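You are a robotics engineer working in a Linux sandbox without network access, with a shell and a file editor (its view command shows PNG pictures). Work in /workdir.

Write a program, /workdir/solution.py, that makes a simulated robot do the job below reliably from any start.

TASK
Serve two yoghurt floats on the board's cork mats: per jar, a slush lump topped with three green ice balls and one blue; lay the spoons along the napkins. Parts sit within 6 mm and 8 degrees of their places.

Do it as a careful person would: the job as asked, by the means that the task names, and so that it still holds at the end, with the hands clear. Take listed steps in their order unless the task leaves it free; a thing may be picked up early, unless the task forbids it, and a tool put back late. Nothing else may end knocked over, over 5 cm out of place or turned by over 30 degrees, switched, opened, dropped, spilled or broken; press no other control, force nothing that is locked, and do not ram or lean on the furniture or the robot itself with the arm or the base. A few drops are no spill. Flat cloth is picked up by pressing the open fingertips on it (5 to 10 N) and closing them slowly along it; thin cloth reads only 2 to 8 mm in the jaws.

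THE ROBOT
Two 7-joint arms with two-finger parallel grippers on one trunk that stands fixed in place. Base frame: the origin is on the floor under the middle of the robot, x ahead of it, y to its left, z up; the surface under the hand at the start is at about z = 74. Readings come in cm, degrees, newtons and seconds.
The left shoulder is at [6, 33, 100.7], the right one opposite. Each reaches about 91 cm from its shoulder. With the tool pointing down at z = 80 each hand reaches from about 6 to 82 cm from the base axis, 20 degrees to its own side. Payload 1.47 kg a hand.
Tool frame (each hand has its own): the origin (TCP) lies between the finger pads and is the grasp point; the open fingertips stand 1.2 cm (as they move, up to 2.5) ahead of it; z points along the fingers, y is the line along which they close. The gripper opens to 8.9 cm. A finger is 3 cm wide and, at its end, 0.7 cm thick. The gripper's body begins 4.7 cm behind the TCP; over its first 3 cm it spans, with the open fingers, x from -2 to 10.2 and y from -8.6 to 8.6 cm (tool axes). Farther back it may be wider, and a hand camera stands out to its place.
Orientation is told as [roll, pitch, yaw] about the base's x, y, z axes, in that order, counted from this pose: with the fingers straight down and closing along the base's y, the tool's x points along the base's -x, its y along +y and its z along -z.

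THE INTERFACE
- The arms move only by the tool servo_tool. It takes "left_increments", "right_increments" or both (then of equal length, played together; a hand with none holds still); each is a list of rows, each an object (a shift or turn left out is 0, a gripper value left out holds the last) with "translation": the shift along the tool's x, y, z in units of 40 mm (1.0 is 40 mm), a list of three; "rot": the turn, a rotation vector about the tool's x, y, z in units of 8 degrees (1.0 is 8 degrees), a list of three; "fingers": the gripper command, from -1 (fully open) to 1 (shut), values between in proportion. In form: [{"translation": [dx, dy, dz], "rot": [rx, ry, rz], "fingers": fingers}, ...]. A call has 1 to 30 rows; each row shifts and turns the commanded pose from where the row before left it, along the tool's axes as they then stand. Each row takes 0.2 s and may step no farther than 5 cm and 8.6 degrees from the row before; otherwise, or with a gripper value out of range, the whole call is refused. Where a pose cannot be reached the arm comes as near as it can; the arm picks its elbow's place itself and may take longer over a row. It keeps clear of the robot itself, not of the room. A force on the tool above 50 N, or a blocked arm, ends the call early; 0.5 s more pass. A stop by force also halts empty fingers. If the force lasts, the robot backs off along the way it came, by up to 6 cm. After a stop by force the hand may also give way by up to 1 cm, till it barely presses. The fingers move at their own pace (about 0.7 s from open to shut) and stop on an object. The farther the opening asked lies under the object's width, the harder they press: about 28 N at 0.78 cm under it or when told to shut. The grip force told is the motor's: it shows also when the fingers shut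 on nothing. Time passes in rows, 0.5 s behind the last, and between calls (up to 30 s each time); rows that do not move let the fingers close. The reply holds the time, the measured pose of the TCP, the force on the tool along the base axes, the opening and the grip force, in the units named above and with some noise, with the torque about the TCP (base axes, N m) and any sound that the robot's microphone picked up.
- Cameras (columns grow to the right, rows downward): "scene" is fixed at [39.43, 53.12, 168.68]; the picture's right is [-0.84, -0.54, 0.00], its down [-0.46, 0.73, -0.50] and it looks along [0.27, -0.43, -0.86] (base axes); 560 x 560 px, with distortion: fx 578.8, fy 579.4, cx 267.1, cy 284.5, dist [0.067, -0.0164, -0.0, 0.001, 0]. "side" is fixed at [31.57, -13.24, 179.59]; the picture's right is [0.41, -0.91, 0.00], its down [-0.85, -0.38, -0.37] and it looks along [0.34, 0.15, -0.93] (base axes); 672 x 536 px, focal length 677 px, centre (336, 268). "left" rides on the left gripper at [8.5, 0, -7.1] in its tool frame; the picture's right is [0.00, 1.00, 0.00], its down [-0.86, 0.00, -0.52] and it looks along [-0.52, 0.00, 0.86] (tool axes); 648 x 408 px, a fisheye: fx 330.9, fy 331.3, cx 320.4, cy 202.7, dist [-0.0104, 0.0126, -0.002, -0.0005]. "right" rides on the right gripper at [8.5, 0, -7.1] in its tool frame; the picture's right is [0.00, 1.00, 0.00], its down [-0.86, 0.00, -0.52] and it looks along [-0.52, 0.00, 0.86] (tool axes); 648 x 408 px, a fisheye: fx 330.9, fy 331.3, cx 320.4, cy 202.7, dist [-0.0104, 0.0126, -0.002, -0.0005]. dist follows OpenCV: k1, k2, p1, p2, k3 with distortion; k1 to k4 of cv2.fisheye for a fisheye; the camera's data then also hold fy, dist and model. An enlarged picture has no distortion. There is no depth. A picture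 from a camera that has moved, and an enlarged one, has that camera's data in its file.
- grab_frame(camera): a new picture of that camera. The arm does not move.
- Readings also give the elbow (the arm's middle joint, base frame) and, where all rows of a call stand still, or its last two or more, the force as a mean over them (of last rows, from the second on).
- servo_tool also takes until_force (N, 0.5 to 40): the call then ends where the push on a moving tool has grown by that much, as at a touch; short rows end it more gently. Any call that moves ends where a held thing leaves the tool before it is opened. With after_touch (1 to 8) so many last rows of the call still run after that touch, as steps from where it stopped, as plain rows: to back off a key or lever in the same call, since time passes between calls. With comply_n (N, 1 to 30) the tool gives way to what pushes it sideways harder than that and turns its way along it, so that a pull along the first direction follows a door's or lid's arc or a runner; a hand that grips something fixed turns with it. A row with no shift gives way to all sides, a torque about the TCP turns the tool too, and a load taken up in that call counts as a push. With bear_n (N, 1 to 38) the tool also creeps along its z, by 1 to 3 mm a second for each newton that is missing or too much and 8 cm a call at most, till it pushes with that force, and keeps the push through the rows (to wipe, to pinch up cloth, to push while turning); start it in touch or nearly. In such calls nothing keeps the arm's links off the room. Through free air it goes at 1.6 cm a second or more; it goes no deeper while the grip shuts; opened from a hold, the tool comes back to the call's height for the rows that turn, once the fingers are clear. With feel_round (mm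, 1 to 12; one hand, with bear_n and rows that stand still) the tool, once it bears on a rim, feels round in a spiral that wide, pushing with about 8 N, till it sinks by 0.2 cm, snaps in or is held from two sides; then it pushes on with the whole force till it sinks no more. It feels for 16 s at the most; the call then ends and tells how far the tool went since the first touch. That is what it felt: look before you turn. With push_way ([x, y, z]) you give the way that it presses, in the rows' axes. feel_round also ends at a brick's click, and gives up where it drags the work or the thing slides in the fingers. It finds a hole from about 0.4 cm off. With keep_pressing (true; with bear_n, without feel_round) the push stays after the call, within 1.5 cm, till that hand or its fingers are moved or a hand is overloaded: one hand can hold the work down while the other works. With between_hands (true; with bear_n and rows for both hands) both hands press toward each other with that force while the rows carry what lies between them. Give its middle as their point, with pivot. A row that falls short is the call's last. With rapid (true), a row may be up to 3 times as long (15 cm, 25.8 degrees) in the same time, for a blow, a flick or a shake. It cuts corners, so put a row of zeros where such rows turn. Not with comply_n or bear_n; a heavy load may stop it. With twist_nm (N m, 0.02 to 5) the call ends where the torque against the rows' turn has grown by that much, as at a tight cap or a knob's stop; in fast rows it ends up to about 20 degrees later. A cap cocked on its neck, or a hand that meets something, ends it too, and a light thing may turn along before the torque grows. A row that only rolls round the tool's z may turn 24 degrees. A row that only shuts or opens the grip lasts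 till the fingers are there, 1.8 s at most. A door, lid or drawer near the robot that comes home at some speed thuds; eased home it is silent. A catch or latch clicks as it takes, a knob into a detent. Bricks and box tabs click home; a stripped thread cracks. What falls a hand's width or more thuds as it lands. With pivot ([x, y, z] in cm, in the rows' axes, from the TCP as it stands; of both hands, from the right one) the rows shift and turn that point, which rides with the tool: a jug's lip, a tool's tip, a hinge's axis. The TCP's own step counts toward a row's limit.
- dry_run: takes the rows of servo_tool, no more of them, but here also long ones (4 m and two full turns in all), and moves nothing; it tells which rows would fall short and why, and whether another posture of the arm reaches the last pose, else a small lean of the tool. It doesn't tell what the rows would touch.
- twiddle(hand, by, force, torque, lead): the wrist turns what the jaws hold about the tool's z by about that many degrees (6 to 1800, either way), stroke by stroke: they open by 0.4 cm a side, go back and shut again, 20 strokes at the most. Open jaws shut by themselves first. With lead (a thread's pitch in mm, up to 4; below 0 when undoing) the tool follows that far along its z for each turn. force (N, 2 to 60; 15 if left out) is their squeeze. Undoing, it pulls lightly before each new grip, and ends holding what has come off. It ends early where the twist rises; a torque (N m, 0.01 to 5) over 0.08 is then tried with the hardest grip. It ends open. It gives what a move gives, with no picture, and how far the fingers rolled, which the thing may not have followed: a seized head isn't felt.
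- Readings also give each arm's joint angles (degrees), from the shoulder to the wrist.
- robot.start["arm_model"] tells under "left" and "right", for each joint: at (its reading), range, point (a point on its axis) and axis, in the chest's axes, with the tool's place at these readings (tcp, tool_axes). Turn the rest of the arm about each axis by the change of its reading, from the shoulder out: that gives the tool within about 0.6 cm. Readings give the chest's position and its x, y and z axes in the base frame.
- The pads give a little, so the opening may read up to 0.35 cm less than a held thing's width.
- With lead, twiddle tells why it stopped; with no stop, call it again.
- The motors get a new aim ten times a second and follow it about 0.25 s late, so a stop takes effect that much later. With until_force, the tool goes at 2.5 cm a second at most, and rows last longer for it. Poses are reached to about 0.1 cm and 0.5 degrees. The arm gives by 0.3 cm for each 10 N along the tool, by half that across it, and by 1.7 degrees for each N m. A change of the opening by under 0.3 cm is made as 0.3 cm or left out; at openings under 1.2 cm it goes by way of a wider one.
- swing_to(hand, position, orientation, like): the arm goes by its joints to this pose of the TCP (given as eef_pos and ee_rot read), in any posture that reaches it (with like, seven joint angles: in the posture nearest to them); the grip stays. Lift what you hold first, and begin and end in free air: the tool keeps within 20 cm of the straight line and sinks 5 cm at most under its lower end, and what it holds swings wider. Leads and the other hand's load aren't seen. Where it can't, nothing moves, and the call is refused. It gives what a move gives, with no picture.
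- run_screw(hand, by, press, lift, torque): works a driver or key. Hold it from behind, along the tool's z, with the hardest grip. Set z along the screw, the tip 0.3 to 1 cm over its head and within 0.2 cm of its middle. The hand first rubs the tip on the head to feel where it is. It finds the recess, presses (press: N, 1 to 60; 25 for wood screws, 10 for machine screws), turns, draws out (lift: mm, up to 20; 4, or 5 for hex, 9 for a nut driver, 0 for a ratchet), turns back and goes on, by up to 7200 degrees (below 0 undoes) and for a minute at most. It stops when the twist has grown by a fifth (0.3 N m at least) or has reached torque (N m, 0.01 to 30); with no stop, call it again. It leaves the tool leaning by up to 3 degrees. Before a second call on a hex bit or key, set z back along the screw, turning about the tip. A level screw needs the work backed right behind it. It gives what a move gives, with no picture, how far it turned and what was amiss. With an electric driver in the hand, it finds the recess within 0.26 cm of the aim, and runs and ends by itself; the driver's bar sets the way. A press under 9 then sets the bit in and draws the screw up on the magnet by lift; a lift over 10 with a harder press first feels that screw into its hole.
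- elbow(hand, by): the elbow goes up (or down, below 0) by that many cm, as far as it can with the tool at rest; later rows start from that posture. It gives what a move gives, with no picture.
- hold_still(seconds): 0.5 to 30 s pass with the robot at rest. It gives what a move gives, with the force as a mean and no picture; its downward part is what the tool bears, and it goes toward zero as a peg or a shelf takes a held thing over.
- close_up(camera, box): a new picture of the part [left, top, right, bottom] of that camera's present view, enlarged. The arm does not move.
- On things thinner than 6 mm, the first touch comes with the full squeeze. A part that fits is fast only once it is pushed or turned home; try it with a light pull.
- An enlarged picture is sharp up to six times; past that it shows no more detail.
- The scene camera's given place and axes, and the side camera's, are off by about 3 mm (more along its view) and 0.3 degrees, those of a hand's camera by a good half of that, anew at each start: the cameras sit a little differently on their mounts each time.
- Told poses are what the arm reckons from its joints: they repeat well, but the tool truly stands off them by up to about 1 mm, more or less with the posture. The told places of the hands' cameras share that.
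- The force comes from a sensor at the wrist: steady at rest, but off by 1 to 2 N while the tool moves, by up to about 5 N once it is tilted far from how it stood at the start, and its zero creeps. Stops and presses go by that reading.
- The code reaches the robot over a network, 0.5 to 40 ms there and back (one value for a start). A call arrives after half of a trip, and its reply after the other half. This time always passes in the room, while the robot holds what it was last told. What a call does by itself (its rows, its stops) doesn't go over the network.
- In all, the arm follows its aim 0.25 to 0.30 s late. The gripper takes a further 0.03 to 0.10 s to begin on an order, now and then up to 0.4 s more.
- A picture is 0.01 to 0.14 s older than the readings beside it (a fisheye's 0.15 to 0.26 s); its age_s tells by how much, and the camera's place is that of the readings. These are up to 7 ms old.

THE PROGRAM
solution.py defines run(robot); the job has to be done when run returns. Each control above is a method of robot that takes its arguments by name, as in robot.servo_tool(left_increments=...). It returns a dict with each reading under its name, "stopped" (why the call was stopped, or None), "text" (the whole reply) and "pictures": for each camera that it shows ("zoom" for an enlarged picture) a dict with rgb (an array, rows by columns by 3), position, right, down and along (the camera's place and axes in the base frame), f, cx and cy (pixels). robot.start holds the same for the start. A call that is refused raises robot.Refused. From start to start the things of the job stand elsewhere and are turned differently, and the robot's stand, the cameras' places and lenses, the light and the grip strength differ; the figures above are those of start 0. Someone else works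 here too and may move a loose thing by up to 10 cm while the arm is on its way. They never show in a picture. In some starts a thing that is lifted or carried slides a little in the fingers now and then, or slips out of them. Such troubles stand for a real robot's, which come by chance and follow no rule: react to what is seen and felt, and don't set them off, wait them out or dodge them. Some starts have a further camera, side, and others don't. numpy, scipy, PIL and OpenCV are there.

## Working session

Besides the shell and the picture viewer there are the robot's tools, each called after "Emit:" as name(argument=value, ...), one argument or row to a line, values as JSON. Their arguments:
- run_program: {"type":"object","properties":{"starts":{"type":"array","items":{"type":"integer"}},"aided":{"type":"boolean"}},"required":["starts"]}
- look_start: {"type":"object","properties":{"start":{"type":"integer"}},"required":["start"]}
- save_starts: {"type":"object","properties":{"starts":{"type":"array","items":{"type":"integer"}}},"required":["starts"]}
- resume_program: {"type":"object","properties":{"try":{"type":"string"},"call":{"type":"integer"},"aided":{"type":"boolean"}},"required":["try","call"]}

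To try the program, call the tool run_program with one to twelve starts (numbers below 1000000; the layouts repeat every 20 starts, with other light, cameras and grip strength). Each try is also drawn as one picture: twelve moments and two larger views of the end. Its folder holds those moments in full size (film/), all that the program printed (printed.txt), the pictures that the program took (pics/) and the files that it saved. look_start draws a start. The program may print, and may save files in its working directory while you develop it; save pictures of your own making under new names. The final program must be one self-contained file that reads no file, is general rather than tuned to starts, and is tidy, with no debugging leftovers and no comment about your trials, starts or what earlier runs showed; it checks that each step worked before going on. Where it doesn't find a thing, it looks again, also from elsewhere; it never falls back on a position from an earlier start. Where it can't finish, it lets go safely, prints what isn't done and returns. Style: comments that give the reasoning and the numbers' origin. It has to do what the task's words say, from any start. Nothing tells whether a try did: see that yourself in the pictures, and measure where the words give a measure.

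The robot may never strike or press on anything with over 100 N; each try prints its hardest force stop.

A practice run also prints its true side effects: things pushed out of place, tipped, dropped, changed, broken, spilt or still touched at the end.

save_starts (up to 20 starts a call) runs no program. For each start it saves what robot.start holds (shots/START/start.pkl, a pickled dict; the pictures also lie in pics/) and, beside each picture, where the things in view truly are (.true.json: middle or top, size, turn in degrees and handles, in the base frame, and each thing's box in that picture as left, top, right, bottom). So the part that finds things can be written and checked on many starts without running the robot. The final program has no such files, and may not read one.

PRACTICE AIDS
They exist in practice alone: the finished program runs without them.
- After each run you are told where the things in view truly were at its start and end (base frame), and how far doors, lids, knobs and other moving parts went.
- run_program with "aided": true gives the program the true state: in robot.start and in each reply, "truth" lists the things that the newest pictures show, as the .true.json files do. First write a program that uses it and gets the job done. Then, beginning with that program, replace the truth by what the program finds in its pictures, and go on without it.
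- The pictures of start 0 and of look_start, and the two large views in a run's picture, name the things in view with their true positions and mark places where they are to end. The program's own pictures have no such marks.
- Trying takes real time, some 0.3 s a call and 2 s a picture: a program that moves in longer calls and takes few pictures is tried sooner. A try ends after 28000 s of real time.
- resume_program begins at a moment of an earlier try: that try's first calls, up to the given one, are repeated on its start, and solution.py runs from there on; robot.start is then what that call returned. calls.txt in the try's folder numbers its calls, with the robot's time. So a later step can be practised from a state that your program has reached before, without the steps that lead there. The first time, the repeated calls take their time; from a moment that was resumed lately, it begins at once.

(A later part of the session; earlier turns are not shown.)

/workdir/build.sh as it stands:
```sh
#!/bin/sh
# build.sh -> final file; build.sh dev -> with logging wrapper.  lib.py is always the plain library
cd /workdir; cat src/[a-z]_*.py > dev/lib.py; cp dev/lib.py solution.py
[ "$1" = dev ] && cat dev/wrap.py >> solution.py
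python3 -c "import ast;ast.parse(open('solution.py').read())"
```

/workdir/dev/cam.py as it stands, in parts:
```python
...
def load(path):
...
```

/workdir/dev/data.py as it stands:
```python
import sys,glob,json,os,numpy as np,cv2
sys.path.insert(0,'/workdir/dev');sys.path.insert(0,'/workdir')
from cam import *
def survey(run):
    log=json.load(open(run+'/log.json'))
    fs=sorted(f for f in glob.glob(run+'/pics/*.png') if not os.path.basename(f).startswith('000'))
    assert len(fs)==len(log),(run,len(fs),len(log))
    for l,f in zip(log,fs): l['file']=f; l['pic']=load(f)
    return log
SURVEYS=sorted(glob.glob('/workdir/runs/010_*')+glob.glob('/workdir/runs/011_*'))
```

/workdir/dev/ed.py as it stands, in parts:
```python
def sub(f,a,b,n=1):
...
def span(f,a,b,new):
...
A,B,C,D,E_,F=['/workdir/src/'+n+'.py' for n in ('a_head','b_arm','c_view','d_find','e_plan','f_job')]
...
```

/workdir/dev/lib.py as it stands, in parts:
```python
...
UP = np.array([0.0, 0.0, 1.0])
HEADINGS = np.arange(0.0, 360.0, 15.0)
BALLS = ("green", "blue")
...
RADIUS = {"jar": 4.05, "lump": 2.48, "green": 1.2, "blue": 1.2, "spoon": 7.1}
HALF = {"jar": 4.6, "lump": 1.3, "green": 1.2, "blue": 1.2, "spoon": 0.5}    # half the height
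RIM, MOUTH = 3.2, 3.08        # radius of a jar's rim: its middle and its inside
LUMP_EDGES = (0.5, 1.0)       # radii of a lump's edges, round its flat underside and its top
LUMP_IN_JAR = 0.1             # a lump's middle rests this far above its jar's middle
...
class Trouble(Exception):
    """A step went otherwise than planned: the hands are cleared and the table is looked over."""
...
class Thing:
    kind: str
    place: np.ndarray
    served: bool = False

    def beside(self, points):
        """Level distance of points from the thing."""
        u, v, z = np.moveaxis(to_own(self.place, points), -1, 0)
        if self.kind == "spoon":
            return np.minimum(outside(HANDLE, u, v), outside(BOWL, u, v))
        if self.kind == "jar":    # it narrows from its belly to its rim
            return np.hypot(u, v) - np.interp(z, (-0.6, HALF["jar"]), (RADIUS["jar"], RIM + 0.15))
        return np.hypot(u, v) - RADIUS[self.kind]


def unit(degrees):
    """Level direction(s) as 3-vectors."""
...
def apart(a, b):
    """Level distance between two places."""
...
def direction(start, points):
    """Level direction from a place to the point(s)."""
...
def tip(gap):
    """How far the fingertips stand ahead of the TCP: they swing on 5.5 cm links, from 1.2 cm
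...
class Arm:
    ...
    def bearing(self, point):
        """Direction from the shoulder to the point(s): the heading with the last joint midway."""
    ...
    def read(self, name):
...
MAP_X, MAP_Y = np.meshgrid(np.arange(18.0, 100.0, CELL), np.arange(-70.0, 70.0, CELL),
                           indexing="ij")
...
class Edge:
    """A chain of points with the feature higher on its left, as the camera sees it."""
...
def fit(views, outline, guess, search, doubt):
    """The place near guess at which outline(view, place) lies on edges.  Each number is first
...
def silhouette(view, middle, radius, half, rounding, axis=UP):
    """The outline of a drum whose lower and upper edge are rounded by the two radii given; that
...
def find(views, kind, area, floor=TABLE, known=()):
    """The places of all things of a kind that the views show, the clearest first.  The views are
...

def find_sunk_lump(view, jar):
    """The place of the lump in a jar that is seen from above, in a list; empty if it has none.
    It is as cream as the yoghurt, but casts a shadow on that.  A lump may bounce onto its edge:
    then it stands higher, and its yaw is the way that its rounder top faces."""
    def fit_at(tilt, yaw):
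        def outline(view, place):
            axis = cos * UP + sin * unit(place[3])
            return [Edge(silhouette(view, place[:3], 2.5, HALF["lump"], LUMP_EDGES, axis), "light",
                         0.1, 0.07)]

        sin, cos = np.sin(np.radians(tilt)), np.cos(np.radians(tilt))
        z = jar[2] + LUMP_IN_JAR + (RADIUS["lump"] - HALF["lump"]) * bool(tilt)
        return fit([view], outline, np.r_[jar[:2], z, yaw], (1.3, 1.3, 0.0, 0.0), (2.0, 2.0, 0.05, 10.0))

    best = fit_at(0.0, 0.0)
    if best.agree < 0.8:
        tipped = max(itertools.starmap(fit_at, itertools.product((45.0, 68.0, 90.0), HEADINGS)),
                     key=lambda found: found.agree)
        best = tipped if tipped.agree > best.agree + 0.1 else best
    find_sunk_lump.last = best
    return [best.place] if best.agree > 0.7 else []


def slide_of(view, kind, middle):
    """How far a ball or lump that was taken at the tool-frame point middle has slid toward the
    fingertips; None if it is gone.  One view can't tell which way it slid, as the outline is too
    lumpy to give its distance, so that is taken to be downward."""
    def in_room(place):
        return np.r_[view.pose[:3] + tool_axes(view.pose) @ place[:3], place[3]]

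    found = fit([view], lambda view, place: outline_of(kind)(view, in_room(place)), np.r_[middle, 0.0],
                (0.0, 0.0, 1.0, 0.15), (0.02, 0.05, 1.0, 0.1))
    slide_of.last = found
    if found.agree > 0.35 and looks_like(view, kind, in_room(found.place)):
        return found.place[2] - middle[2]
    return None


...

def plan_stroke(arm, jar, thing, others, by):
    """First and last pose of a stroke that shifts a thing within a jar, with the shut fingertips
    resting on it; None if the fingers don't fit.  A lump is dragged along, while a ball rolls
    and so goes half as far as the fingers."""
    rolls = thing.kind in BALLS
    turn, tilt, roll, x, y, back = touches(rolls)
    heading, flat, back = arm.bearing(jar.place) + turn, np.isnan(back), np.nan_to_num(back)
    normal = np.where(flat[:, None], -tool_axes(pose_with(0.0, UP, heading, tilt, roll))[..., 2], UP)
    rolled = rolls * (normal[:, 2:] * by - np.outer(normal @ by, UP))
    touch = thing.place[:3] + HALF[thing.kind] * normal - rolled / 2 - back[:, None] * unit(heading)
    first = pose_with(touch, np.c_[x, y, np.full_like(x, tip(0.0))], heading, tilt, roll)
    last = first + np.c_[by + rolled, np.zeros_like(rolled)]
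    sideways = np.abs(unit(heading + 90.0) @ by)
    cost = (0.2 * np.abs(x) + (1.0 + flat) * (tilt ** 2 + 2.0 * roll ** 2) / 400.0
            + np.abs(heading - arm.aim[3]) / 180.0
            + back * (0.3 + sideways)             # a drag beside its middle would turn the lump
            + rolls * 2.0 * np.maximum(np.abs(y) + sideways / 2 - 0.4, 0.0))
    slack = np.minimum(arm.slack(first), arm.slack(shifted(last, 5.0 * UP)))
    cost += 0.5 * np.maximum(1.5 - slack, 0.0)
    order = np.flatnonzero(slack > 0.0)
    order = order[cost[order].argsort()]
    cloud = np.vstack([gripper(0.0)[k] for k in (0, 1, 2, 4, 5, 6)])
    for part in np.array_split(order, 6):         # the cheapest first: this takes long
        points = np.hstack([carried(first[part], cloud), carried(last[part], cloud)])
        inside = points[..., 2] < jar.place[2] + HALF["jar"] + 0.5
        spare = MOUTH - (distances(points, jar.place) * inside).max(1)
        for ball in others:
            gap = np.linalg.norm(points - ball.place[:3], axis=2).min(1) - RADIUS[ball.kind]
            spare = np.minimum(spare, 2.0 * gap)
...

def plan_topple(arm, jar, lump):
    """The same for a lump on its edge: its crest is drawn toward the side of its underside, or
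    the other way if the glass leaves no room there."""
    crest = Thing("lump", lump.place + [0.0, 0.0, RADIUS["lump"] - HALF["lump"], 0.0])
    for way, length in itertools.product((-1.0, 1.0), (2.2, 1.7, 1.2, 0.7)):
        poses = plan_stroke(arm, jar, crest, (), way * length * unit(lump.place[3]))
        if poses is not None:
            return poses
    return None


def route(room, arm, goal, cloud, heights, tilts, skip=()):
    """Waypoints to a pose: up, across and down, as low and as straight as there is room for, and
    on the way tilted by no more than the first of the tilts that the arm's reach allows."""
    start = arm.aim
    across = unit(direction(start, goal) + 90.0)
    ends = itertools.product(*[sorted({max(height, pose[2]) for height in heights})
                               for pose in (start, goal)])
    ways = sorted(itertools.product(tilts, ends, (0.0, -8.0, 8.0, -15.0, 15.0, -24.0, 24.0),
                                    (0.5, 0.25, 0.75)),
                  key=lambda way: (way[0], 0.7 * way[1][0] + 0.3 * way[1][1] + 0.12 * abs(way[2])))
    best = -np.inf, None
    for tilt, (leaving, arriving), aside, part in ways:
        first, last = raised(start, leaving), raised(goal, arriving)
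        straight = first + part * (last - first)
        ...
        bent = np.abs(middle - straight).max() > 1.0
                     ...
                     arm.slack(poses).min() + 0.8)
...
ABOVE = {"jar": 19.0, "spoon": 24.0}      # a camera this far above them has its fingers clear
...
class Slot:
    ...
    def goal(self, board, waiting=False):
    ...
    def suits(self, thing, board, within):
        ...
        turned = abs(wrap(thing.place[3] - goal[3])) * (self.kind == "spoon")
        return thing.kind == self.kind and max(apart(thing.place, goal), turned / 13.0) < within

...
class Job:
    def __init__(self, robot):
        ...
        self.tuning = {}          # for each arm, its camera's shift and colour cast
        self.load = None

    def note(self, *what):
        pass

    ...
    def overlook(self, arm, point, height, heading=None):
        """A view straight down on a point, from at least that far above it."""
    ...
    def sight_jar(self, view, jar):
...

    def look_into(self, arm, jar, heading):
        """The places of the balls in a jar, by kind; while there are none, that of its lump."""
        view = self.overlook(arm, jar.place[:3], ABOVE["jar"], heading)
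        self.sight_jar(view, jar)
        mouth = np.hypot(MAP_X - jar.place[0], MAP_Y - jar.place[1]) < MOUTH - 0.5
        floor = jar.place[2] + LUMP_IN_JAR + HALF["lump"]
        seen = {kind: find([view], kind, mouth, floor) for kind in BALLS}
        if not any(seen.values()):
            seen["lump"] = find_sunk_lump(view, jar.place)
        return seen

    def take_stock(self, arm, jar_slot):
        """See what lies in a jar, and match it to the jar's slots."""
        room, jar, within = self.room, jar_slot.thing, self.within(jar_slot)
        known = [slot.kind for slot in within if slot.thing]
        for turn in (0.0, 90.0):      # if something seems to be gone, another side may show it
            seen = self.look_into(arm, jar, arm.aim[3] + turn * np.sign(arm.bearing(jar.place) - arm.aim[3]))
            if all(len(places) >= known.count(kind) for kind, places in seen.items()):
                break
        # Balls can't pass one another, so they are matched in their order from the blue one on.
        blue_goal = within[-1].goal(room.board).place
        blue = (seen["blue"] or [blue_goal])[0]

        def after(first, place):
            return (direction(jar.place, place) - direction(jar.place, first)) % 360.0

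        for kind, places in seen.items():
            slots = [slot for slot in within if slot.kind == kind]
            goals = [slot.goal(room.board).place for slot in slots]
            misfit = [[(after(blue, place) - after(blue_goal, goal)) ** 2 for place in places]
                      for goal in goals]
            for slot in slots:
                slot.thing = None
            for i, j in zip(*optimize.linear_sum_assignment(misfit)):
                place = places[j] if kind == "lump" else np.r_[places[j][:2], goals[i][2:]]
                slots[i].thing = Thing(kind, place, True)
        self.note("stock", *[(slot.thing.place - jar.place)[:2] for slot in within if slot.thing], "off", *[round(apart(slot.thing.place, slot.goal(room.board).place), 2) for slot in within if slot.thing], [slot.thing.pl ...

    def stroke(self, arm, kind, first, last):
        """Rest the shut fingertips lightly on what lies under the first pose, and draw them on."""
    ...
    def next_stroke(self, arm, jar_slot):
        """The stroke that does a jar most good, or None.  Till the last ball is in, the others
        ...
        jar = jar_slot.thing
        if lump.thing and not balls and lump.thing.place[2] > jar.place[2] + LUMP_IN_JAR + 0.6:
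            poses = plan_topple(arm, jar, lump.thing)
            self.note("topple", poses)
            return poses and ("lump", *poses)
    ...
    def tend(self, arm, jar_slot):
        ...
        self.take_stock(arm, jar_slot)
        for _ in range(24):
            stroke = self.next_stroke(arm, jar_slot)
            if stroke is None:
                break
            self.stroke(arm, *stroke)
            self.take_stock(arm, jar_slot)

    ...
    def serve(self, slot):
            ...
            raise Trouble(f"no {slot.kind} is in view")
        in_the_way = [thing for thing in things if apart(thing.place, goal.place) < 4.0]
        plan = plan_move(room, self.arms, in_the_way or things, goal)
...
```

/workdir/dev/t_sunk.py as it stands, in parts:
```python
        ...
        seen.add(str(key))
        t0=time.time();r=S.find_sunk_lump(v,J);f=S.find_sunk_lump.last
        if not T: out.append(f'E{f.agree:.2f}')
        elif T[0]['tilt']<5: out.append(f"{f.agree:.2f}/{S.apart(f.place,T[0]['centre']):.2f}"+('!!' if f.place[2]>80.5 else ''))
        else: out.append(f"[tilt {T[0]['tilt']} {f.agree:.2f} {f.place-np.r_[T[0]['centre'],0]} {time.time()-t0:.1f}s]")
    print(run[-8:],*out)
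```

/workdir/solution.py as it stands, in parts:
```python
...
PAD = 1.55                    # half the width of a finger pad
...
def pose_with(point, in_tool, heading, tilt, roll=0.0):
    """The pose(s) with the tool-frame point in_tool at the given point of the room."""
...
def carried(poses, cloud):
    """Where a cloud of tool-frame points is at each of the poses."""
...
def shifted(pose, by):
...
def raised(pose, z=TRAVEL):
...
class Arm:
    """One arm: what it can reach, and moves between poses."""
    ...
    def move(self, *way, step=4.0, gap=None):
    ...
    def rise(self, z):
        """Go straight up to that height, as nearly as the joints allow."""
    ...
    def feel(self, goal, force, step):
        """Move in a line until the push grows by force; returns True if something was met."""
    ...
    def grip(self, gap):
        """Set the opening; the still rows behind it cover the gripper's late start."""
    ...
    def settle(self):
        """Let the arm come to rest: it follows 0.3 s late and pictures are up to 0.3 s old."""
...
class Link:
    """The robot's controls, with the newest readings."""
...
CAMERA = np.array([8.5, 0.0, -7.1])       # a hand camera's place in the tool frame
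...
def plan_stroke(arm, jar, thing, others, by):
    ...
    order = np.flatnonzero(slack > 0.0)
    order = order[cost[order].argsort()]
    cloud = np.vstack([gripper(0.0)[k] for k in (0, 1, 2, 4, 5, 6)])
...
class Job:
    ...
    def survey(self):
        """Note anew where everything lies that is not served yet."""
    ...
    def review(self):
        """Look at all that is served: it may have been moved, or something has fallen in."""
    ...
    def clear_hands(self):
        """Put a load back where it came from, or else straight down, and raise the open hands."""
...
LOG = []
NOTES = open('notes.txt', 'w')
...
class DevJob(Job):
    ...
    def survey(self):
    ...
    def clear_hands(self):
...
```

```bash
cd /workdir && cat dev/ed.py && python3 - <<'E'
import sys;sys.path.insert(0,'dev');from ed import *
sub(A,"LUMP_EDGES = (0.5, 1.0)       #","LUMP_EDGES = (0.35, 0.9)      #")
sub(A,"    served: bool = False\n","    served: bool = False\n    tilt: float = 0.0         # of a lump that has bounced up; its yaw is then the way its top faces\n")
span(D,"def find_sunk_lump(view, jar):","def slide_of(",'''def find_sunk_lump(view, jar):
    """The lump in a jar that is seen from above, in a list; empty if it has none.  It is as cream
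    as the yoghurt, but casts a shadow on that.  It may lie flat, lean on the glass or stand on
    its edge, and then its top is told from its underside by the rounder corners."""
    def fit_at(tilt, yaw):
        def outline(view, place):
            axis = cos * UP + sin * unit(place[3])
            return [Edge(silhouette(view, place[:3], 2.5, 1.33, LUMP_EDGES, axis), "light", 0.1, 0.07)]

        sin, cos = np.sin(np.radians(tilt)), np.cos(np.radians(tilt))
        z = jar[2] + LUMP_IN_JAR + (RADIUS["lump"] - HALF["lump"]) * bool(tilt)
        found = fit([view], outline, np.r_[jar[:2], z, yaw], (1.3, 1.3, 0.0, 0.0),
                    (2.0, 2.0, 0.05, 10.0))
        return found.agree - 0.1 * bool(tilt), Thing("lump", found.place, True, tilt)

    fits = [fit_at(0.0, 0.0)]
    if fits[0][0] < 0.8:
        fits += itertools.starmap(fit_at, itertools.product((30.0, 45.0, 57.0, 68.0, 95.0), HEADINGS))
    agree, lump = max(fits, key=lambda found: found[0])
    find_sunk_lump.last = agree, lump
    return [lump] if agree > 0.65 else []


''')
sub(E_,'''def plan_stroke(arm, jar, thing, others, by):
    """First and last pose of a stroke that shifts a thing within a jar, with the shut fingertips
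    resting on it; None if the fingers don't fit.  A lump is dragged along, while a ball rolls
    and so goes half as far as the fingers."""''','''def plan_stroke(arm, jar, thing, others, by, lead=(-np.inf, np.inf)):
    """First and last pose of a stroke that shifts a thing within a jar, with the shut fingertips
    resting on it; None if the fingers don't fit.  A lump is dragged along, while a ball rolls
    and so goes half as far as the fingers.  lead is the range in which the fingertips' middle
    may stand ahead of the touching point."""''')
sub(E_,'''    order = np.flatnonzero(slack > 0.0)
''','''    ahead = (y[:, None] * unit(heading + 90.0) - x[:, None] * unit(heading)) @ by / np.hypot(*by[:2])
    order = np.flatnonzero((slack > 0.0) & (lead[0] < ahead) & (ahead < lead[1])
                           & (back * thing.tilt == 0.0))
''')
span(E_,"def plan_topple(","def route(",'''def plan_righting(arm, jar, lump):
    """The next stroke on a lump that does not lie flat.  The jar is too narrow for it to fall flat
    at once.  So, standing on its edge, it is slid to the glass on the side of its top, under
    fingertips that cover its crest.  Then the crest is drawn over along its arc, by their rear
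    edge, which leaves it free to tip.  When it leans on the glass, it is pressed on its highest
    point and drawn away, so that its foot slides out."""
    top, aside = unit(lump.place[3]), (lump.place[:3] - jar.place[:3]) * [1.0, 1.0, 0.0]
    crest = lump.place[:3] + (RADIUS["lump"] - HALF["lump"]) * UP
    if lump.tilt < 90.0:
        away = -np.sign(aside @ top) * top
        # The highest point of a drum with rounded edges at that tilt.
        crest += (away * np.interp(lump.tilt, (30.0, 68.0), (-1.2, -0.15))
                  + UP * np.interp(lump.tilt, (30.0, 68.0), (-0.5, 0.1)))
        by, lead = away - 0.4 * UP, (-np.inf, np.inf)
    elif aside @ top < 0.55:
        by, lead = 0.95 * top - aside, (-np.inf, 0.35)
    else:
        crest -= 0.2 * top
        by, lead = -2.2 * top - 0.45 * UP, (0.55, np.inf)
    below_crest = Thing("lump", crest, tilt=lump.tilt)
    tries = (plan_stroke(arm, jar, below_crest, (), part * by, lead) for part in (1.0, 0.85, 0.7, 0.5))
    return next(filter(None, tries), None)


''')
sub(F,'''        return thing.kind == self.kind and max(apart(thing.place, goal), turned / 13.0) < within''',
'''        off = max(apart(thing.place, goal), (turned + thing.tilt) / 13.0)
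        return thing.kind == self.kind and off < within''')
span(F,"    def look_into(","    def stroke(",'''    def look_into(self, arm, jar, heading):
        """The balls in a jar, by kind; while there are none, its lump."""
        view = self.overlook(arm, jar.place[:3], ABOVE["jar"], heading)
        self.sight_jar(view, jar)
        mouth = np.hypot(MAP_X - jar.place[0], MAP_Y - jar.place[1]) < MOUTH - 0.5
        floor = jar.place[2] + LUMP_IN_JAR + HALF["lump"]
        seen = {kind: [Thing(kind, np.r_[place[:2], floor + HALF[kind], 0.0], True)
                       for place in find([view], kind, mouth, floor)] for kind in BALLS}
        if not any(seen.values()):
            seen["lump"] = find_sunk_lump(view, jar.place)
        return seen

    def take_stock(self, arm, jar_slot):
        """See what lies in a jar, and match it to the jar's slots."""
        room, jar, within = self.room, jar_slot.thing, self.within(jar_slot)
        known = [slot.kind for slot in within if slot.thing]
        for turn in (0.0, 90.0):      # if something seems to be gone, another side may show it
            seen = self.look_into(arm, jar, arm.aim[3] + turn * np.sign(arm.bearing(jar.place) - arm.aim[3]))
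            if all(len(things) >= known.count(kind) for kind, things in seen.items()):
                break
        # Balls can't pass one another, so they are matched in their order from the blue one on.
        blue_goal = within[-1].goal(room.board).place
        blue = seen["blue"][0].place if seen["blue"] else blue_goal

        def after(first, place):
            return (direction(jar.place, place) - direction(jar.place, first)) % 360.0

        for kind, things in seen.items():
            slots = [slot for slot in within if slot.kind == kind]
            misfit = [[(after(blue, thing.place) - after(blue_goal, slot.goal(room.board).place)) ** 2
                       for thing in things] for slot in slots]
            for slot in slots:
                slot.thing = None
            for i, j in zip(*optimize.linear_sum_assignment(misfit)):
                slots[i].thing = things[j]
        self.note("stock", *[(slot.thing.place - jar.place)[:2] for slot in within if slot.thing], "off", *[round(apart(slot.thing.place, slot.goal(room.board).place), 2) for slot in within if slot.thing], [(slot.thing.place[3], slot.thing.tilt) for slot in within[:1] if slot.thing and slot.thing.tilt])

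''')
sub(F,'''        if lump.thing and not balls and lump.thing.place[2] > jar.place[2] + LUMP_IN_JAR + 0.6:
            poses = plan_topple(arm, jar, lump.thing)
''','''        if lump.thing and lump.thing.tilt:
            poses = plan_righting(arm, jar, lump.thing)
''')
sub(F,'''        for _ in range(24):
            stroke = self.next_stroke(arm, jar_slot)
            if stroke is None:
                break
            self.stroke(arm, *stroke)
''','''        for _ in range(min(self.strokes, 20)):
            stroke = self.next_stroke(arm, jar_slot)
            if stroke is None:
                break
            self.strokes -= 1
            self.stroke(arm, *stroke)
''')
sub(F,'''        self.load = None

    def note(''','''        self.load = None
        self.strokes = 60         # strokes left to mend with; a lump or a ball takes up to three

    def note(''')
sub(F,'''        in_the_way = [thing''','''        if slot.jar and any(other.thing and other.thing.tilt for other in self.within(slot.jar)):
            raise Trouble(f"the lump in {slot.jar.name} does not lie flat")
        in_the_way = [thing''')
E
grep -n "strokes\b" runs/022_start*/notes.txt | head -0; for r in runs/022_start* runs/021_start*; do echo $r $(grep -c "\] stroke" $r/notes.txt); done
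cat >> dev/wrap.py <<'E'
E
./build.sh dev; cd dev; python3 - <<'E'
s=open('t_sunk.py').read()
s=s.replace("f=S.find_sunk_lump.last","ag,f=S.find_sunk_lump.last").replace("f.agree","ag").replace("f.place[2]>80.5","f.tilt").replace("{f.place-np.r_[T[0]['centre'],0]}","{f.tilt} {f.place-np.r_[T[0]['centre'],0]}")
open('t_sunk.py','w').write(s)
E
python3 t_sunk.py; python3 t_sunk.py /workdir/runs/028_start169 | cut -c1-1500
```

```text
def sub(f,a,b,n=1):
    s=open(f).read();assert s.count(a)>=1,(f,a);open(f,'w').write(s.replace(a,b) if n==0 else s.replace(a,b,n))
def span(f,a,b,new):
    s=open(f).read();i=s.index(a);j=s.index(b,i);open(f,'w').write(s[:i]+new+s[j:])
A,B,C,D,E_,F=['/workdir/src/'+n+'.py' for n in ('a_head','b_arm','c_view','d_find','e_plan','f_job')]
W='/workdir/dev/wrap.py'
runs/022_start106 17
runs/022_start127 15
runs/022_start148 15
runs/022_start169 2
runs/022_start190 0
runs/022_start211 11
runs/022_start232 13
runs/022_start253 10
runs/021_start0 21
runs/021_start2 16
1_start0 E0.35 E0.32 1.00/0.08 1.00/0.04 1.00/0.11 1.00/0.05
1_start2 E0.28 E0.30 1.00/0.06 1.00/0.05 1.00/0.08 1.00/0.03
start106 E0.32 E0.30 0.95/0.29 1.00/0.25 1.00/0.28 1.00/0.13 1.00/0.19
start127 E0.30 E0.32 1.00/0.08 1.00/0.12 1.00/0.12
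start148 E0.32 E0.30 1.00/0.17 1.00/0.10 1.00/0.09
start169 E0.32 E0.32 [tilt 42 0.83 30.0 [  0.18   0.14   0.17 332.25] 0.6s] 1.00/0.04 0.98/0.10 [tilt 94 0.77 95.0 [  0.06   0.03   0.08 231.95] 0.6s] [tilt 94 0.82 95.0 [  0.09   0.09   0.08 232.02] 0.7s] 1.00/0.04 [tilt 94 0.77 95.0 [  0.16  -0.09   0.1  231.19] 0.6s] 1.00/0.08
start190
start211 E0.30 E0.33 1.00/0.02 1.00/0.05 1.00/0.08 1.00/0.05
start232 E0.32 E0.30 1.00/0.04 1.00/0.12 1.00/0.17
start253 E0.30 E0.30 1.00/0.11 1.00/0.06 1.00/0.09 1.00/0.07
start169 1.00/0.05 [tilt 94 0.77 95.0 [  0.15  -0.1    0.09 231.22] 0.6s] [tilt 96 0.87 95.0 [  0.03  -0.2    0.08 260.82] 0.6s] [tilt 96 0.90 95.0 [  0.04  -0.18   0.08 264.99] 0.6s] [tilt 96 0.78 95.0 [  0.04  -0.13   0.11 258.19] 0.7s] [tilt 96 0.67 95.0 [ 0.05 -0.31  0.1  77.85] 0.7s] [tilt 66 0.85 68.0 [  0.04  -0.25  -0.02 263.84] 0.7s] [tilt 66 0.82 68.0 [  0.03  -0.24  -0.02 263.87] 0.7s]
```

```bash
cd /workdir && python3 - <<'E'
import sys;sys.path.insert(0,'dev');from ed import *
sub(D,"def find_sunk_lump(view, jar):","def find_sunk_lump(view, jar, before):")
sub(D,'''    its edge, and then its top is told from its underside by the rounder corners."""''','''    its edge.  Then its top is told from its underside by the rounder corners, once: a stroke
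    does not turn it round from how it stood before."""''')
sub(D,'''        fits += itertools.starmap(fit_at, itertools.product((30.0, 45.0, 57.0, 68.0, 95.0), HEADINGS))
''','''        yaws = before.place[3] + np.arange(-75.0, 76.0, 15.0) if before and before.tilt else HEADINGS
        fits += itertools.starmap(fit_at, itertools.product((45.0, 57.0, 68.0, 90.0, 95.0), yaws))
''')
sub(E_,'''        away = -np.sign(aside @ top) * top
''','''        away = unit(direction(lump.place, jar.place))
''')
sub(E_,'''        crest += (away * np.interp(lump.tilt, (30.0, 68.0), (-1.2, -0.15))
                  + UP * np.interp(lump.tilt, (30.0, 68.0), (-0.5, 0.1)))
''','''        crest += away * np.interp(lump.tilt, (45.0, 68.0), (-0.8, -0.15))
''')
sub(E_,"        # The highest point of a drum with rounded edges at that tilt.\n","")
sub(F,'''    def look_into(self, arm, jar, heading):
        """The balls in a jar, by kind; while there are none, its lump."""
''','''    def look_into(self, arm, jar_slot, heading):
        """The balls in a jar, by kind; while there are none, its lump."""
        jar = jar_slot.thing
''')
sub(F,"find_sunk_lump(view, jar.place)","find_sunk_lump(view, jar.place, self.within(jar_slot)[0].thing)")
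sub(F,"seen = self.look_into(arm, jar, ","seen = self.look_into(arm, jar_slot, ")
E
sed -i 's/S.find_sunk_lump(v,J)/S.find_sunk_lump(v,J,None)/' dev/t_sunk.py
cat > dev/x_right.py <<'E'

def run(robot):
    j = DevJob(robot); j.strokes = 10
    try:
        j.clear_hands(); j.survey(); j.review()
    except Exception:
        traceback.print_exc(file=NOTES); print('CRASH', traceback.format_exc()[-300:])
    json.dump(LOG, open('log.json', 'w'))
E
cat > dev/t_right.py <<'E'
import json,sys,glob,re
for run in sorted(glob.glob(f'/workdir/runs/{sys.argv[1]}_*')):
    L=json.load(open(run+'/log.json'));last=None
    for line in open(run+'/notes.txt'):
        if re.search('stock|stroke|topple|TROUBLE|Error',line):
            m=re.match(r'\[(\d+)',line);ex=''
            if 'stock' in line:
                l=L[int(m[1])-1]
                ex=[(t['centre'],t['tilt']) for t in l['truth'] if t['name']=='slush lump' and abs(t['centre'][1]-l['pose'][1])<9]
            print(line.strip()[:170].replace('np.float64',''),ex)
E
./build.sh dev; cat dev/x_right.py >> solution.py; cd dev;  python3 t_sunk.py /workdir/runs/028_start169 /workdir/runs/022_start169 | cut -c1-1500
```

```text
start169 1.00/0.05 [tilt 94 0.78 90.0 [  0.06  -0.18   0.08 231.59] 0.7s] [tilt 96 0.88 90.0 [ -0.01  -0.3    0.07 260.91] 0.7s] [tilt 96 0.90 90.0 [  0.01  -0.28   0.07 265.  ] 0.7s] [tilt 96 0.85 90.0 [  0.    -0.26   0.09 258.03] 0.7s] [tilt 96 0.85 90.0 [  0.07  -0.24   0.11 258.78] 0.7s] [tilt 66 0.85 68.0 [  0.04  -0.25  -0.02 263.84] 0.7s] [tilt 66 0.82 68.0 [  0.03  -0.24  -0.02 263.87] 0.7s]
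start169 E0.32 E0.32 [tilt 42 0.82 45.0 [ -0.06   0.02   0.17 236.65] 0.7s] 1.00/0.04 0.98/0.10 [tilt 94 0.82 90.0 [ -0.03  -0.05   0.07 231.71] 0.7s] [tilt 94 0.82 90.0 [  0.05  -0.     0.07 231.83] 0.7s] 1.00/0.04 [tilt 94 0.80 90.0 [  0.06  -0.17   0.08 231.45] 0.7s] 1.00/0.08
```

Emit:
resume_program(
  try="022_start169",
  call=160,
  aided=true,
)

```text
start 169: the program ran to its end; ended at 458 s after 131 calls; force stops 0; side effects: none; picture: runs/029_start169/film.png
truly, at the start (base frame, cm): serving board middle [61.5, -1.6, 74.9], turned -97.0 degrees; glass jar middle [82.7, 17.2, 78.6], turned 86.0 degrees; slush lump middle [56.2, 30.4, 75.7], turned -125.0 degrees; float spoon middle [71.4, -26.4, 76.1], turned -87.0 degrees; green ice ball middle [39.4, -9.7, 75.2], turned -155.0 degrees; green ice ball middle [50.0, -44.8, 75.2], turned -50.0 degrees; green ice ball middle [31.0, -21.4, 75.2], turned 159.0 degrees; blue ice ball middle [49.7, 7.0, 75.2], turned -97.0 degrees; glass jar middle [84.1, 31.7, 78.6], turned 138.0 degrees; slush lump middle [51.7, 23.9, 75.7], turned -125.0 degrees; float spoon middle [71.6, -31.6, 76.1], turned -87.0 degrees; green ice ball middle [44.7, -18.5, 75.2], turned -91.0 degrees; green ice ball middle [76.0, -19.0, 75.2], turned 168.0 degrees; green ice ball middle [59.7, -43.2, 75.2], turned -35.0 degrees; blue ice ball middle [45.7, -34.8, 75.2], turned -89.0 degrees; ice ball mould middle [55.5, -29.0, 74.4], turned -90.0 degrees
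truly, at the end (base frame, cm): serving board middle [61.5, -1.6, 74.9], turned -97.0 degrees; glass jar middle [61.0, -6.7, 79.8], turned 69.0 degrees; slush lump middle [62.8, 9.1, 79.9], turned -154.0 degrees; float spoon middle [71.4, -26.4, 76.1], turned -87.0 degrees; green ice ball middle [39.4, -9.7, 75.2], turned -155.0 degrees; green ice ball middle [50.0, -44.8, 75.2], turned -50.0 degrees; green ice ball middle [31.0, -21.4, 75.2], turned 159.0 degrees; blue ice ball middle [49.7, 7.0, 75.2], turned -97.0 degrees; glass jar middle [63.0, 9.2, 79.8], turned 107.0 degrees; slush lump middle [60.9, -6.8, 79.9], turned 50.0 degrees; float spoon middle [71.6, -31.6, 76.1], turned -87.0 degrees; green ice ball middle [44.7, -18.5, 75.2], turned -91.0 degrees; green ice ball middle [76.0, -19.0, 75.2], turned 168.0 degrees; green ice ball middle [59.7, -43.2, 75.2], turned -35.0 degrees; blue ice ball middle [45.7, -34.8, 75.2], turned -89.0 degrees; ice ball mould middle [55.5, -29.0, 74.4], turned -90.0 degrees
```

```bash
cd /workdir && python3 dev/t_right.py 029
```

```text
[10 t300] stock [-0.16 -0.17] off 0.23 [] [([62.8, 9.1, 79.9], 0)]
[12 t314] stock [-0.49  0.81] off 0.95 [((231.47696433281607), 90.0)] [([60.6, -5.8, 81.0], 94)]
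[12 t314] topple (array([60.65, -5.96, 85.99, -4.57,  0.  ,  0.  ]), array([60.55, -7.52, 85.99, -4.57,  0.  ,  0.  ])) 
[12 t337] stroke [-4.57  0.    0.  ] [-0.1  -1.56  0.  ] 0.09 -0.2 1.5 [-0.5 -0.3  3.7] 
[13 t342] stock [-0.38  0.79] off 0.87 [((236.96916387663848), 90.0)] [([60.8, -5.8, 81.0], 96)]
[13 t342] topple (array([60.76, -5.99, 85.99, -4.57,  0.  ,  0.  ]), array([60.62, -7.58, 85.99, -4.57,  0.  ,  0.  ])) 
[13 t358] stroke [-4.57  0.    0.  ] [-0.14 -1.58  0.  ] 0.08 0.1 1.2 [-0.9 -0.1  2.8] 
[14 t363] stock [-0.24  0.83] off 0.87 [((241.27732055322755), 90.0)] [([60.9, -5.7, 81.0], 96)]
[14 t363] topple (array([60.9 , -5.96, 85.99, -4.58,  0.  ,  0.  ]), array([60.69, -7.63, 85.99, -4.58,  0.  ,  0.  ])) 
[14 t382] stroke [-4.58  0.    0.  ] [-0.21 -1.66  0.  ] 0.11 -0.5 1.5 [-0.5 -0.4  2.6] 
[15 t387] stock [-0.14  0.89] off 0.9 [((245.03682768670186), 90.0)] [([61.0, -5.7, 81.0], 96)]
[15 t387] topple (array([61.  , -5.9 , 85.99, -4.57,  0.  ,  0.  ]), array([60.74, -7.65, 85.99, -4.57,  0.  ,  0.  ])) 
[15 t409] stroke [-4.57  0.    0.  ] [-0.26 -1.75  0.  ] 0.09 -0.4 0.4 [-0.5 -0.5  2.7] 
[16 t414] stock [-0.02  0.91] off 0.91 [((248.78039947598597), 90.0)] [([61.1, -5.7, 81.0], 96)]
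[16 t414] topple (array([61.13, -5.89, 85.99, -4.58,  0.  ,  0.  ]), array([60.8 , -7.68, 85.99, -4.58,  0.  ,  0.  ])) 
[16 t433] stroke [-4.58  0.    0.  ] [-0.33 -1.79  0.  ] 0.09 -0.5 1.5 [-0.2 -0.7  3.3] 
[17 t438] stock [ 0.01 -0.65] off 0.65 [] [([61.0, -7.4, 79.9], 180)]
[17 t453] stroke [-4.57  0.    0.  ] [0.   0.65 0.  ] 0.06 -0.3 1.1 [-0.5 -1.2  1.7] 
[18 t458] stock [-0.09 -0.07] off 0.11 [] [([60.9, -6.8, 79.9], 180)]
```

```bash
cd /workdir && awk '$2>440 && $2<450' runs/028_start169/calls.txt; cat > dev/x_lean.py <<'E'

def run(robot):
    link = Link(robot); arm = Arm(link, "right")
    def state():
        arm.rise(90.0); arm.move(pose_with(np.array([60.9,-6.8,99.]), CAMERA, 85., 16.)); arm.settle()
        tr = robot.grab_frame(camera="right")["truth"]
        g = lambda n: [t for t in tr if t['name']==n and t['centre'][1]<0][0]
        J, L = g('glass jar'), g('slush lump')
        print('   jar', J['centre'], 'lump', np.array(L['centre'])-J['centre'], 'tilt', L['tilt'])
        return np.array(J['centre']), np.array(L['centre']), L['tilt']
    J, L, t = state()
    arm.grip(0.0)
    for tilt, start, reach, force in VARIANTS:
        if t < 5: break
        h = float(direction(J, L)); d = unit(h)
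        edge = np.array([PAD if tilt < 0 else -PAD, 0, tip(0.0)])
        at = lambda r, z: pose_with(np.r_[(J + r*d)[:2], z], edge, h, tilt)
        arm.move(raised(at(start, 84.2)), at(start, 84.2), step=2.0)
        met = arm.feel(at(start, 82.0), 1.5, 0.07); z0 = carried(arm.aim[None], edge[None])[0,0,2]
        arm.move(shifted(arm.aim, [0,0,-0.15]))
        m2 = arm.feel(shifted(arm.aim, (reach-start)*(d - 0.3*UP)), force, 0.1); f2 = np.array(arm.read("contact_force"))
        m3 = arm.feel(shifted(arm.aim, -2.0*UP), force, 0.1); f3 = np.array(arm.read("contact_force"))
        p = carried(arm.aim[None], edge[None])[0,0]
        print(tilt, start, reach, force, 'z0 %.2f' % z0, met, m2, f2, m3, f3, 'end r %.2f z %.2f' % ((p-J)@d, p[2]))
        J, L, t = state()
VARIANTS = [(-8., 1.2, 2.55, 4.0), (-16., 1.2, 2.35, 4.0), (-24., 1.2, 2.15, 4.0), (-16., 2.35, 2.36, 5.0), (0., 1.2, 1.21, 5.0)]
E
sed -i 's/edge = np.array(\[PAD if tilt < 0 else -PAD, 0, tip(0.0)\])/edge = np.array([PAD if tilt < 0 else -PAD*(tilt>0), 0, tip(0.0)])/' dev/x_lean.py; ./build.sh dev; cat dev/x_lean.py >> solution.py
```

```text
273 441.4 s servo_tool
274 443.0 s servo_tool
275 445.0 s servo_tool
276 446.0 s hold_still
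277 446.1 s grab_frame
278 447.8 s servo_tool
279 449.4 s servo_tool
```

Emit:
resume_program(
  try="028_start169",
  call=276,
  aided=true,
)

```text
start 169: the program ran to its end; ended at 470 s after 14 calls; force stops 0; side effects: none; picture: runs/030_start169/film.png
truly, at the start (base frame, cm): serving board middle [61.5, -1.6, 74.9], turned -97.0 degrees; glass jar middle [82.7, 17.2, 78.6], turned 86.0 degrees; slush lump middle [56.2, 30.4, 75.7], turned -125.0 degrees; float spoon middle [71.4, -26.4, 76.1], turned -87.0 degrees; green ice ball middle [39.4, -9.7, 75.2], turned -155.0 degrees; green ice ball middle [50.0, -44.8, 75.2], turned -50.0 degrees; green ice ball middle [31.0, -21.4, 75.2], turned 159.0 degrees; blue ice ball middle [49.7, 7.0, 75.2], turned -97.0 degrees; glass jar middle [84.1, 31.7, 78.6], turned 138.0 degrees; slush lump middle [51.7, 23.9, 75.7], turned -125.0 degrees; float spoon middle [71.6, -31.6, 76.1], turned -87.0 degrees; green ice ball middle [44.7, -18.5, 75.2], turned -91.0 degrees; green ice ball middle [76.0, -19.0, 75.2], turned 168.0 degrees; green ice ball middle [59.7, -43.2, 75.2], turned -35.0 degrees; blue ice ball middle [45.7, -34.8, 75.2], turned -89.0 degrees; ice ball mould middle [55.5, -29.0, 74.4], turned -90.0 degrees
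truly, at the end (base frame, cm): serving board middle [61.5, -1.5, 74.9], turned -97.0 degrees; glass jar middle [60.9, -6.8, 79.8], turned 72.0 degrees; slush lump middle [62.8, 9.1, 79.9], turned -154.0 degrees; float spoon middle [71.4, -26.4, 76.1], turned -87.0 degrees; green ice ball middle [39.4, -9.7, 75.2], turned -155.0 degrees; green ice ball middle [50.0, -44.8, 75.2], turned -50.0 degrees; green ice ball middle [31.0, -21.4, 75.2], turned 159.0 degrees; blue ice ball middle [49.7, 7.0, 75.2], turned -97.0 degrees; glass jar middle [63.0, 9.2, 79.8], turned 107.0 degrees; slush lump middle [61.1, -6.2, 79.9], turned -83.0 degrees; float spoon middle [71.6, -31.6, 76.1], turned -87.0 degrees; green ice ball middle [44.7, -18.5, 75.2], turned -91.0 degrees; green ice ball middle [76.0, -19.0, 75.2], turned 168.0 degrees; green ice ball middle [59.7, -43.2, 75.2], turned -35.0 degrees; blue ice ball middle [45.7, -34.8, 75.2], turned -89.0 degrees; ice ball mould middle [55.5, -29.0, 74.4], turned -90.0 degrees
   jar [60.9, -6.8, 79.8] lump [0.4 1.1 1.3] tilt 66
-8.0 1.2 2.55 4.0 z0 83.83 True False [-0.2 -0.3 -1.1] False [-0.7  0.  -0.8] end r 2.60 z 81.28
   jar [60.9, -6.8, 79.8] lump [0.2 0.6 0.1] tilt 0
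```

```bash
cd /workdir && python3 - <<'E'
import sys;sys.path.insert(0,'dev');from ed import *
span(E_,"def plan_righting(","def route(",'''def plan_righting(arm, jar, lump):
    """The same for a lump that does not lie flat: its crest is drawn toward its underside and
    down.  Where it then meets the glass, that levers its foot out."""
    leaning = lump.tilt < 90.0
    way = unit(direction(jar.place, lump.place) if leaning else lump.place[3] + 180.0)
    crest = lump.place[:3] + RADIUS["lump"] * UP + way * np.interp(lump.tilt, (45.0, 72.0), (0.8, 0.0))
    under_crest = Thing("lump", crest - HALF["lump"] * UP, tilt=lump.tilt)
    tries = (plan_stroke(arm, jar, under_crest, (), length * (way - (0.3 if leaning else 0.15) * UP))
             for length in np.arange(2.8, 0.3, -0.3))
    return next(filter(None, tries), None)


''')
sub(E_,'''def plan_stroke(arm, jar, thing, others, by, lead=(-np.inf, np.inf)):''','''def plan_stroke(arm, jar, thing, others, by):''')
sub(E_,'''    and so goes half as far as the fingers.  lead is the range in which the fingertips' middle
    may stand ahead of the touching point."""''','''    and so goes half as far as the fingers."""''')
span(E_,"    ahead = (y[:, None]","    order = order[cost",'''    order = np.flatnonzero((slack > 0.0) & (back * thing.tilt == 0.0))      # a crest is narrow
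''')
E
./build.sh dev; cat dev/x_right.py >> solution.py; cd dev; python3 - <<'E'
from d2 import *
import pickle
class R: pass
r=R();r.start=pickle.load(open('/workdir/shots/0/start.pkl','rb'))
link=S.Link(r);arm=S.Arm(link,'right')
J=S.Thing('jar',np.array([61.1,-6.7,79.8,0]))
for off,yaw,t in (((-.48,.8),231,90),((0,0),231,90),((-.5,-.7),231,90),((.4,1.0),260,68),((.3,1.1),260,45)):
    L=S.Thing('lump',np.r_[J.place[:2]+off,81.08,yaw],True,t);t0=time.time()
    p=S.plan_righting(arm,J,L);print(off,t,p and (p[0]-np.r_[J.place[:3],0,0,0],(p[1]-p[0])[:3]),time.time()-t0)
E
```

```text
(-0.48, 0.8) 90 (array([-0.86, -0.38,  6.45, 55.52, -8.  , -8.  ]), array([ 1.38,  1.71, -0.33])) 0.2596869468688965
(0, 0) 90 (array([-0.4 , -1.13,  6.19, 70.52,  0.  ,  0.  ]), array([ 1.38,  1.71, -0.33])) 0.2400193214416504
(-0.5, -0.7) 90 (array([ -0.83,  -0.84,   6.7 , -64.48,  32.  ,  -8.  ]), array([ 1.76,  2.18, -0.42])) 0.09501791000366211
(0.4, 1.0) 68 (array([ 0.05, -0.06,  6.38, 85.52, -8.  ,  0.  ]), array([ 0.48,  1.21, -0.39])) 0.5221939086914062
(0.3, 1.1) 45 (array([ 0.06,  0.72,  6.45, 85.52, -8.  ,  8.  ]), array([ 0.18,  0.68, -0.21])) 0.7164614200592041
```

Emit:
resume_program(
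  try="022_start169",
  call=160,
  aided=true,
)

```text
start 169: the program ran to its end; ended at 560 s after 197 calls; force stops 0; side effects: none; picture: runs/031_start169/film.png
truly, at the start (base frame, cm): serving board middle [61.5, -1.6, 74.9], turned -97.0 degrees; glass jar middle [82.7, 17.2, 78.6], turned 86.0 degrees; slush lump middle [56.2, 30.4, 75.7], turned -125.0 degrees; float spoon middle [71.4, -26.4, 76.1], turned -87.0 degrees; green ice ball middle [39.4, -9.7, 75.2], turned -155.0 degrees; green ice ball middle [50.0, -44.8, 75.2], turned -50.0 degrees; green ice ball middle [31.0, -21.4, 75.2], turned 159.0 degrees; blue ice ball middle [49.7, 7.0, 75.2], turned -97.0 degrees; glass jar middle [84.1, 31.7, 78.6], turned 138.0 degrees; slush lump middle [51.7, 23.9, 75.7], turned -125.0 degrees; float spoon middle [71.6, -31.6, 76.1], turned -87.0 degrees; green ice ball middle [44.7, -18.5, 75.2], turned -91.0 degrees; green ice ball middle [76.0, -19.0, 75.2], turned 168.0 degrees; green ice ball middle [59.7, -43.2, 75.2], turned -35.0 degrees; blue ice ball middle [45.7, -34.8, 75.2], turned -89.0 degrees; ice ball mould middle [55.5, -29.0, 74.4], turned -90.0 degrees
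truly, at the end (base frame, cm): serving board middle [61.5, -1.5, 74.9], turned -97.0 degrees; glass jar middle [61.0, -6.6, 79.8], turned 68.0 degrees; slush lump middle [62.8, 9.1, 79.9], turned -154.0 degrees; float spoon middle [71.4, -26.4, 76.1], turned -87.0 degrees; green ice ball middle [39.4, -9.7, 75.2], turned -155.0 degrees; green ice ball middle [50.0, -44.8, 75.2], turned -50.0 degrees; green ice ball middle [31.0, -21.4, 75.2], turned 159.0 degrees; blue ice ball middle [49.7, 7.0, 75.2], turned -97.0 degrees; glass jar middle [63.0, 9.3, 79.8], turned 107.0 degrees; slush lump middle [60.7, -5.9, 81.0], turned -10.0 degrees; float spoon middle [71.6, -31.6, 76.1], turned -87.0 degrees; green ice ball middle [44.7, -18.5, 75.2], turned -91.0 degrees; green ice ball middle [76.0, -19.0, 75.2], turned 168.0 degrees; green ice ball middle [59.7, -43.2, 75.2], turned -35.0 degrees; blue ice ball middle [45.7, -34.8, 75.2], turned -89.0 degrees; ice ball mould middle [55.5, -29.0, 74.4], turned -90.0 degrees
```

```bash
cd /workdir && python3 dev/t_right.py 031
```

```text
[10 t300] stock [-0.16 -0.17] off 0.23 [] [([62.8, 9.1, 79.9], 0)]
[12 t315] stock [-0.5   0.81] off 0.95 [((231.40248717675883), 90.0)] [([60.6, -5.8, 81.0], 94)]
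[12 t315] topple (array([60.19, -7.13, 85.99, 55.43,  0.  ,  0.  ]), array([61.38, -5.65, 85.7 , 55.43,  0.  ,  0.  ])) 
[12 t337] stroke [55.43  0.    0.  ] [ 1.19  1.48 -0.28] 0.06 -0.3 1.3 [-0.4 -0.9  2.9] 
[13 t342] stock [-0.46  0.8 ] off 0.93 [((233.50725599236864), 95.0)] [([60.6, -5.8, 81.0], 96)]
[13 t342] topple (array([60.53, -7.25, 86.18, 70.4 , -8.  ,  0.  ]), array([61.66, -5.73, 85.9 , 70.4 , -8.  ,  0.  ])) 
[13 t361] stroke [70.4 -8.   0. ] [ 1.13  1.53 -0.28] -0.01 0.1 2.2 [-0.9 -0.2  2.4] 
[14 t366] stock [-0.51  0.66] off 0.83 [((236.98160097699446), 90.0)] [([60.6, -5.9, 81.0], 96)]
[14 t366] topple (array([60.48, -7.4 , 86.17, 70.4 , -8.  ,  0.  ]), array([61.68, -5.55, 85.84, 70.4 , -8.  ,  0.  ])) 
[14 t388] stroke [70.4 -8.   0. ] [ 1.2   1.84 -0.33] 0.02 0.0 1.4 [-0.6 -0.8  1.9] 
[15 t393] stock [-0.44  0.73] off 0.85 [((237.0151390159281), 95.0)] [([60.6, -5.9, 81.0], 96)]
[15 t393] topple (array([60.52, -7.32, 86.18, 70.42, -8.  ,  0.  ]), array([61.55, -5.73, 85.9 , 70.42, -8.  ,  0.  ])) 
[15 t410] stroke [70.42 -8.    0.  ] [ 1.03  1.59 -0.28] 0.05 -0.1 0.8 [-0.4 -0.5  2.3] 
[16 t415] stock [-0.39  0.57] off 0.69 [((244.3172140995794), 90.0)] [([60.7, -5.9, 81.0], 96)]
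[16 t415] topple (array([60.57, -7.46, 86.17, 70.44, -8.  ,  0.  ]), array([61.52, -5.48, 85.84, 70.44, -8.  ,  0.  ])) 
[16 t437] stroke [70.44 -8.    0.  ] [ 0.95  1.98 -0.33] 0.02 -0.1 1.6 [-0.3 -0.9  2.5] 
[17 t441] stock [-0.42  0.59] off 0.72 [((243.7117487257821), 90.0)] [([60.7, -5.9, 81.0], 96)]
[17 t441] topple (array([60.56, -7.48, 86.17, 70.4 , -8.  ,  0.  ]), array([61.53, -5.51, 85.84, 70.4 , -8.  ,  0.  ])) 
[17 t463] stroke [70.4 -8.   0. ] [ 0.97  1.97 -0.33] -0.0 -0.8 0.4 [-0.8 -0.7  1.8] 
[18 t468] stock [-0.42  0.58] off 0.72 [((243.44358124961917), 90.0)] [([60.7, -5.9, 81.0], 96)]
[18 t468] topple (array([60.54, -7.45, 86.17, 70.44, -8.  ,  0.  ]), array([61.53, -5.48, 85.84, 70.44, -8.  ,  0.  ])) 
[18 t484] stroke [70.44 -8.    0.  ] [ 0.98  1.97 -0.33] 0.01 -0.2 1.1 [-0.5 -0.3  2.1] 
[19 t489] stock [-0.41  0.58] off 0.71 [((244.1259892200293), 90.0)] [([60.7, -5.9, 81.0], 96)]
[19 t489] topple (array([60.56, -7.44, 86.17, 70.44, -8.  ,  0.  ]), array([61.52, -5.46, 85.84, 70.44, -8.  ,  0.  ])) 
[19 t505] stroke [70.44 -8.    0.  ] [ 0.96  1.98 -0.33] 0.02 -0.5 0.6 [-0.6 -0.6  2. ] 
[20 t510] stock [-0.35  0.67] off 0.76 [((243.83008063802532), 95.0)] [([60.7, -5.9, 81.0], 96)]
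[20 t510] topple (array([60.59, -7.35, 86.18, 70.45, -8.  ,  0.  ]), array([61.43, -5.64, 85.9 , 70.45, -8.  ,  0.  ])) 
[20 t528] stroke [70.45 -8.    0.  ] [ 0.84  1.71 -0.28] 0.02 -1.0 0.8 [-0.9 -0.5  2.5] 
[21 t533] stock [-0.41  0.58] off 0.71 [((244.35894406891592), 90.0)] [([60.7, -5.9, 81.0], 96)]
[21 t533] topple (array([60.56, -7.42, 86.17, 70.47, -8.  ,  0.  ]), array([61.51, -5.43, 85.84, 70.47, -8.  ,  0.  ])) 
[21 t555] stroke [70.47 -8.    0.  ] [ 0.95  1.98 -0.33] 0.02 -0.5 2.1 [-0.4 -0.8  2. ] 
[22 t560] stock [-0.39  0.59] off 0.71 [((244.52169892385274), 90.0)] [([60.7, -5.9, 81.0], 96)]
```

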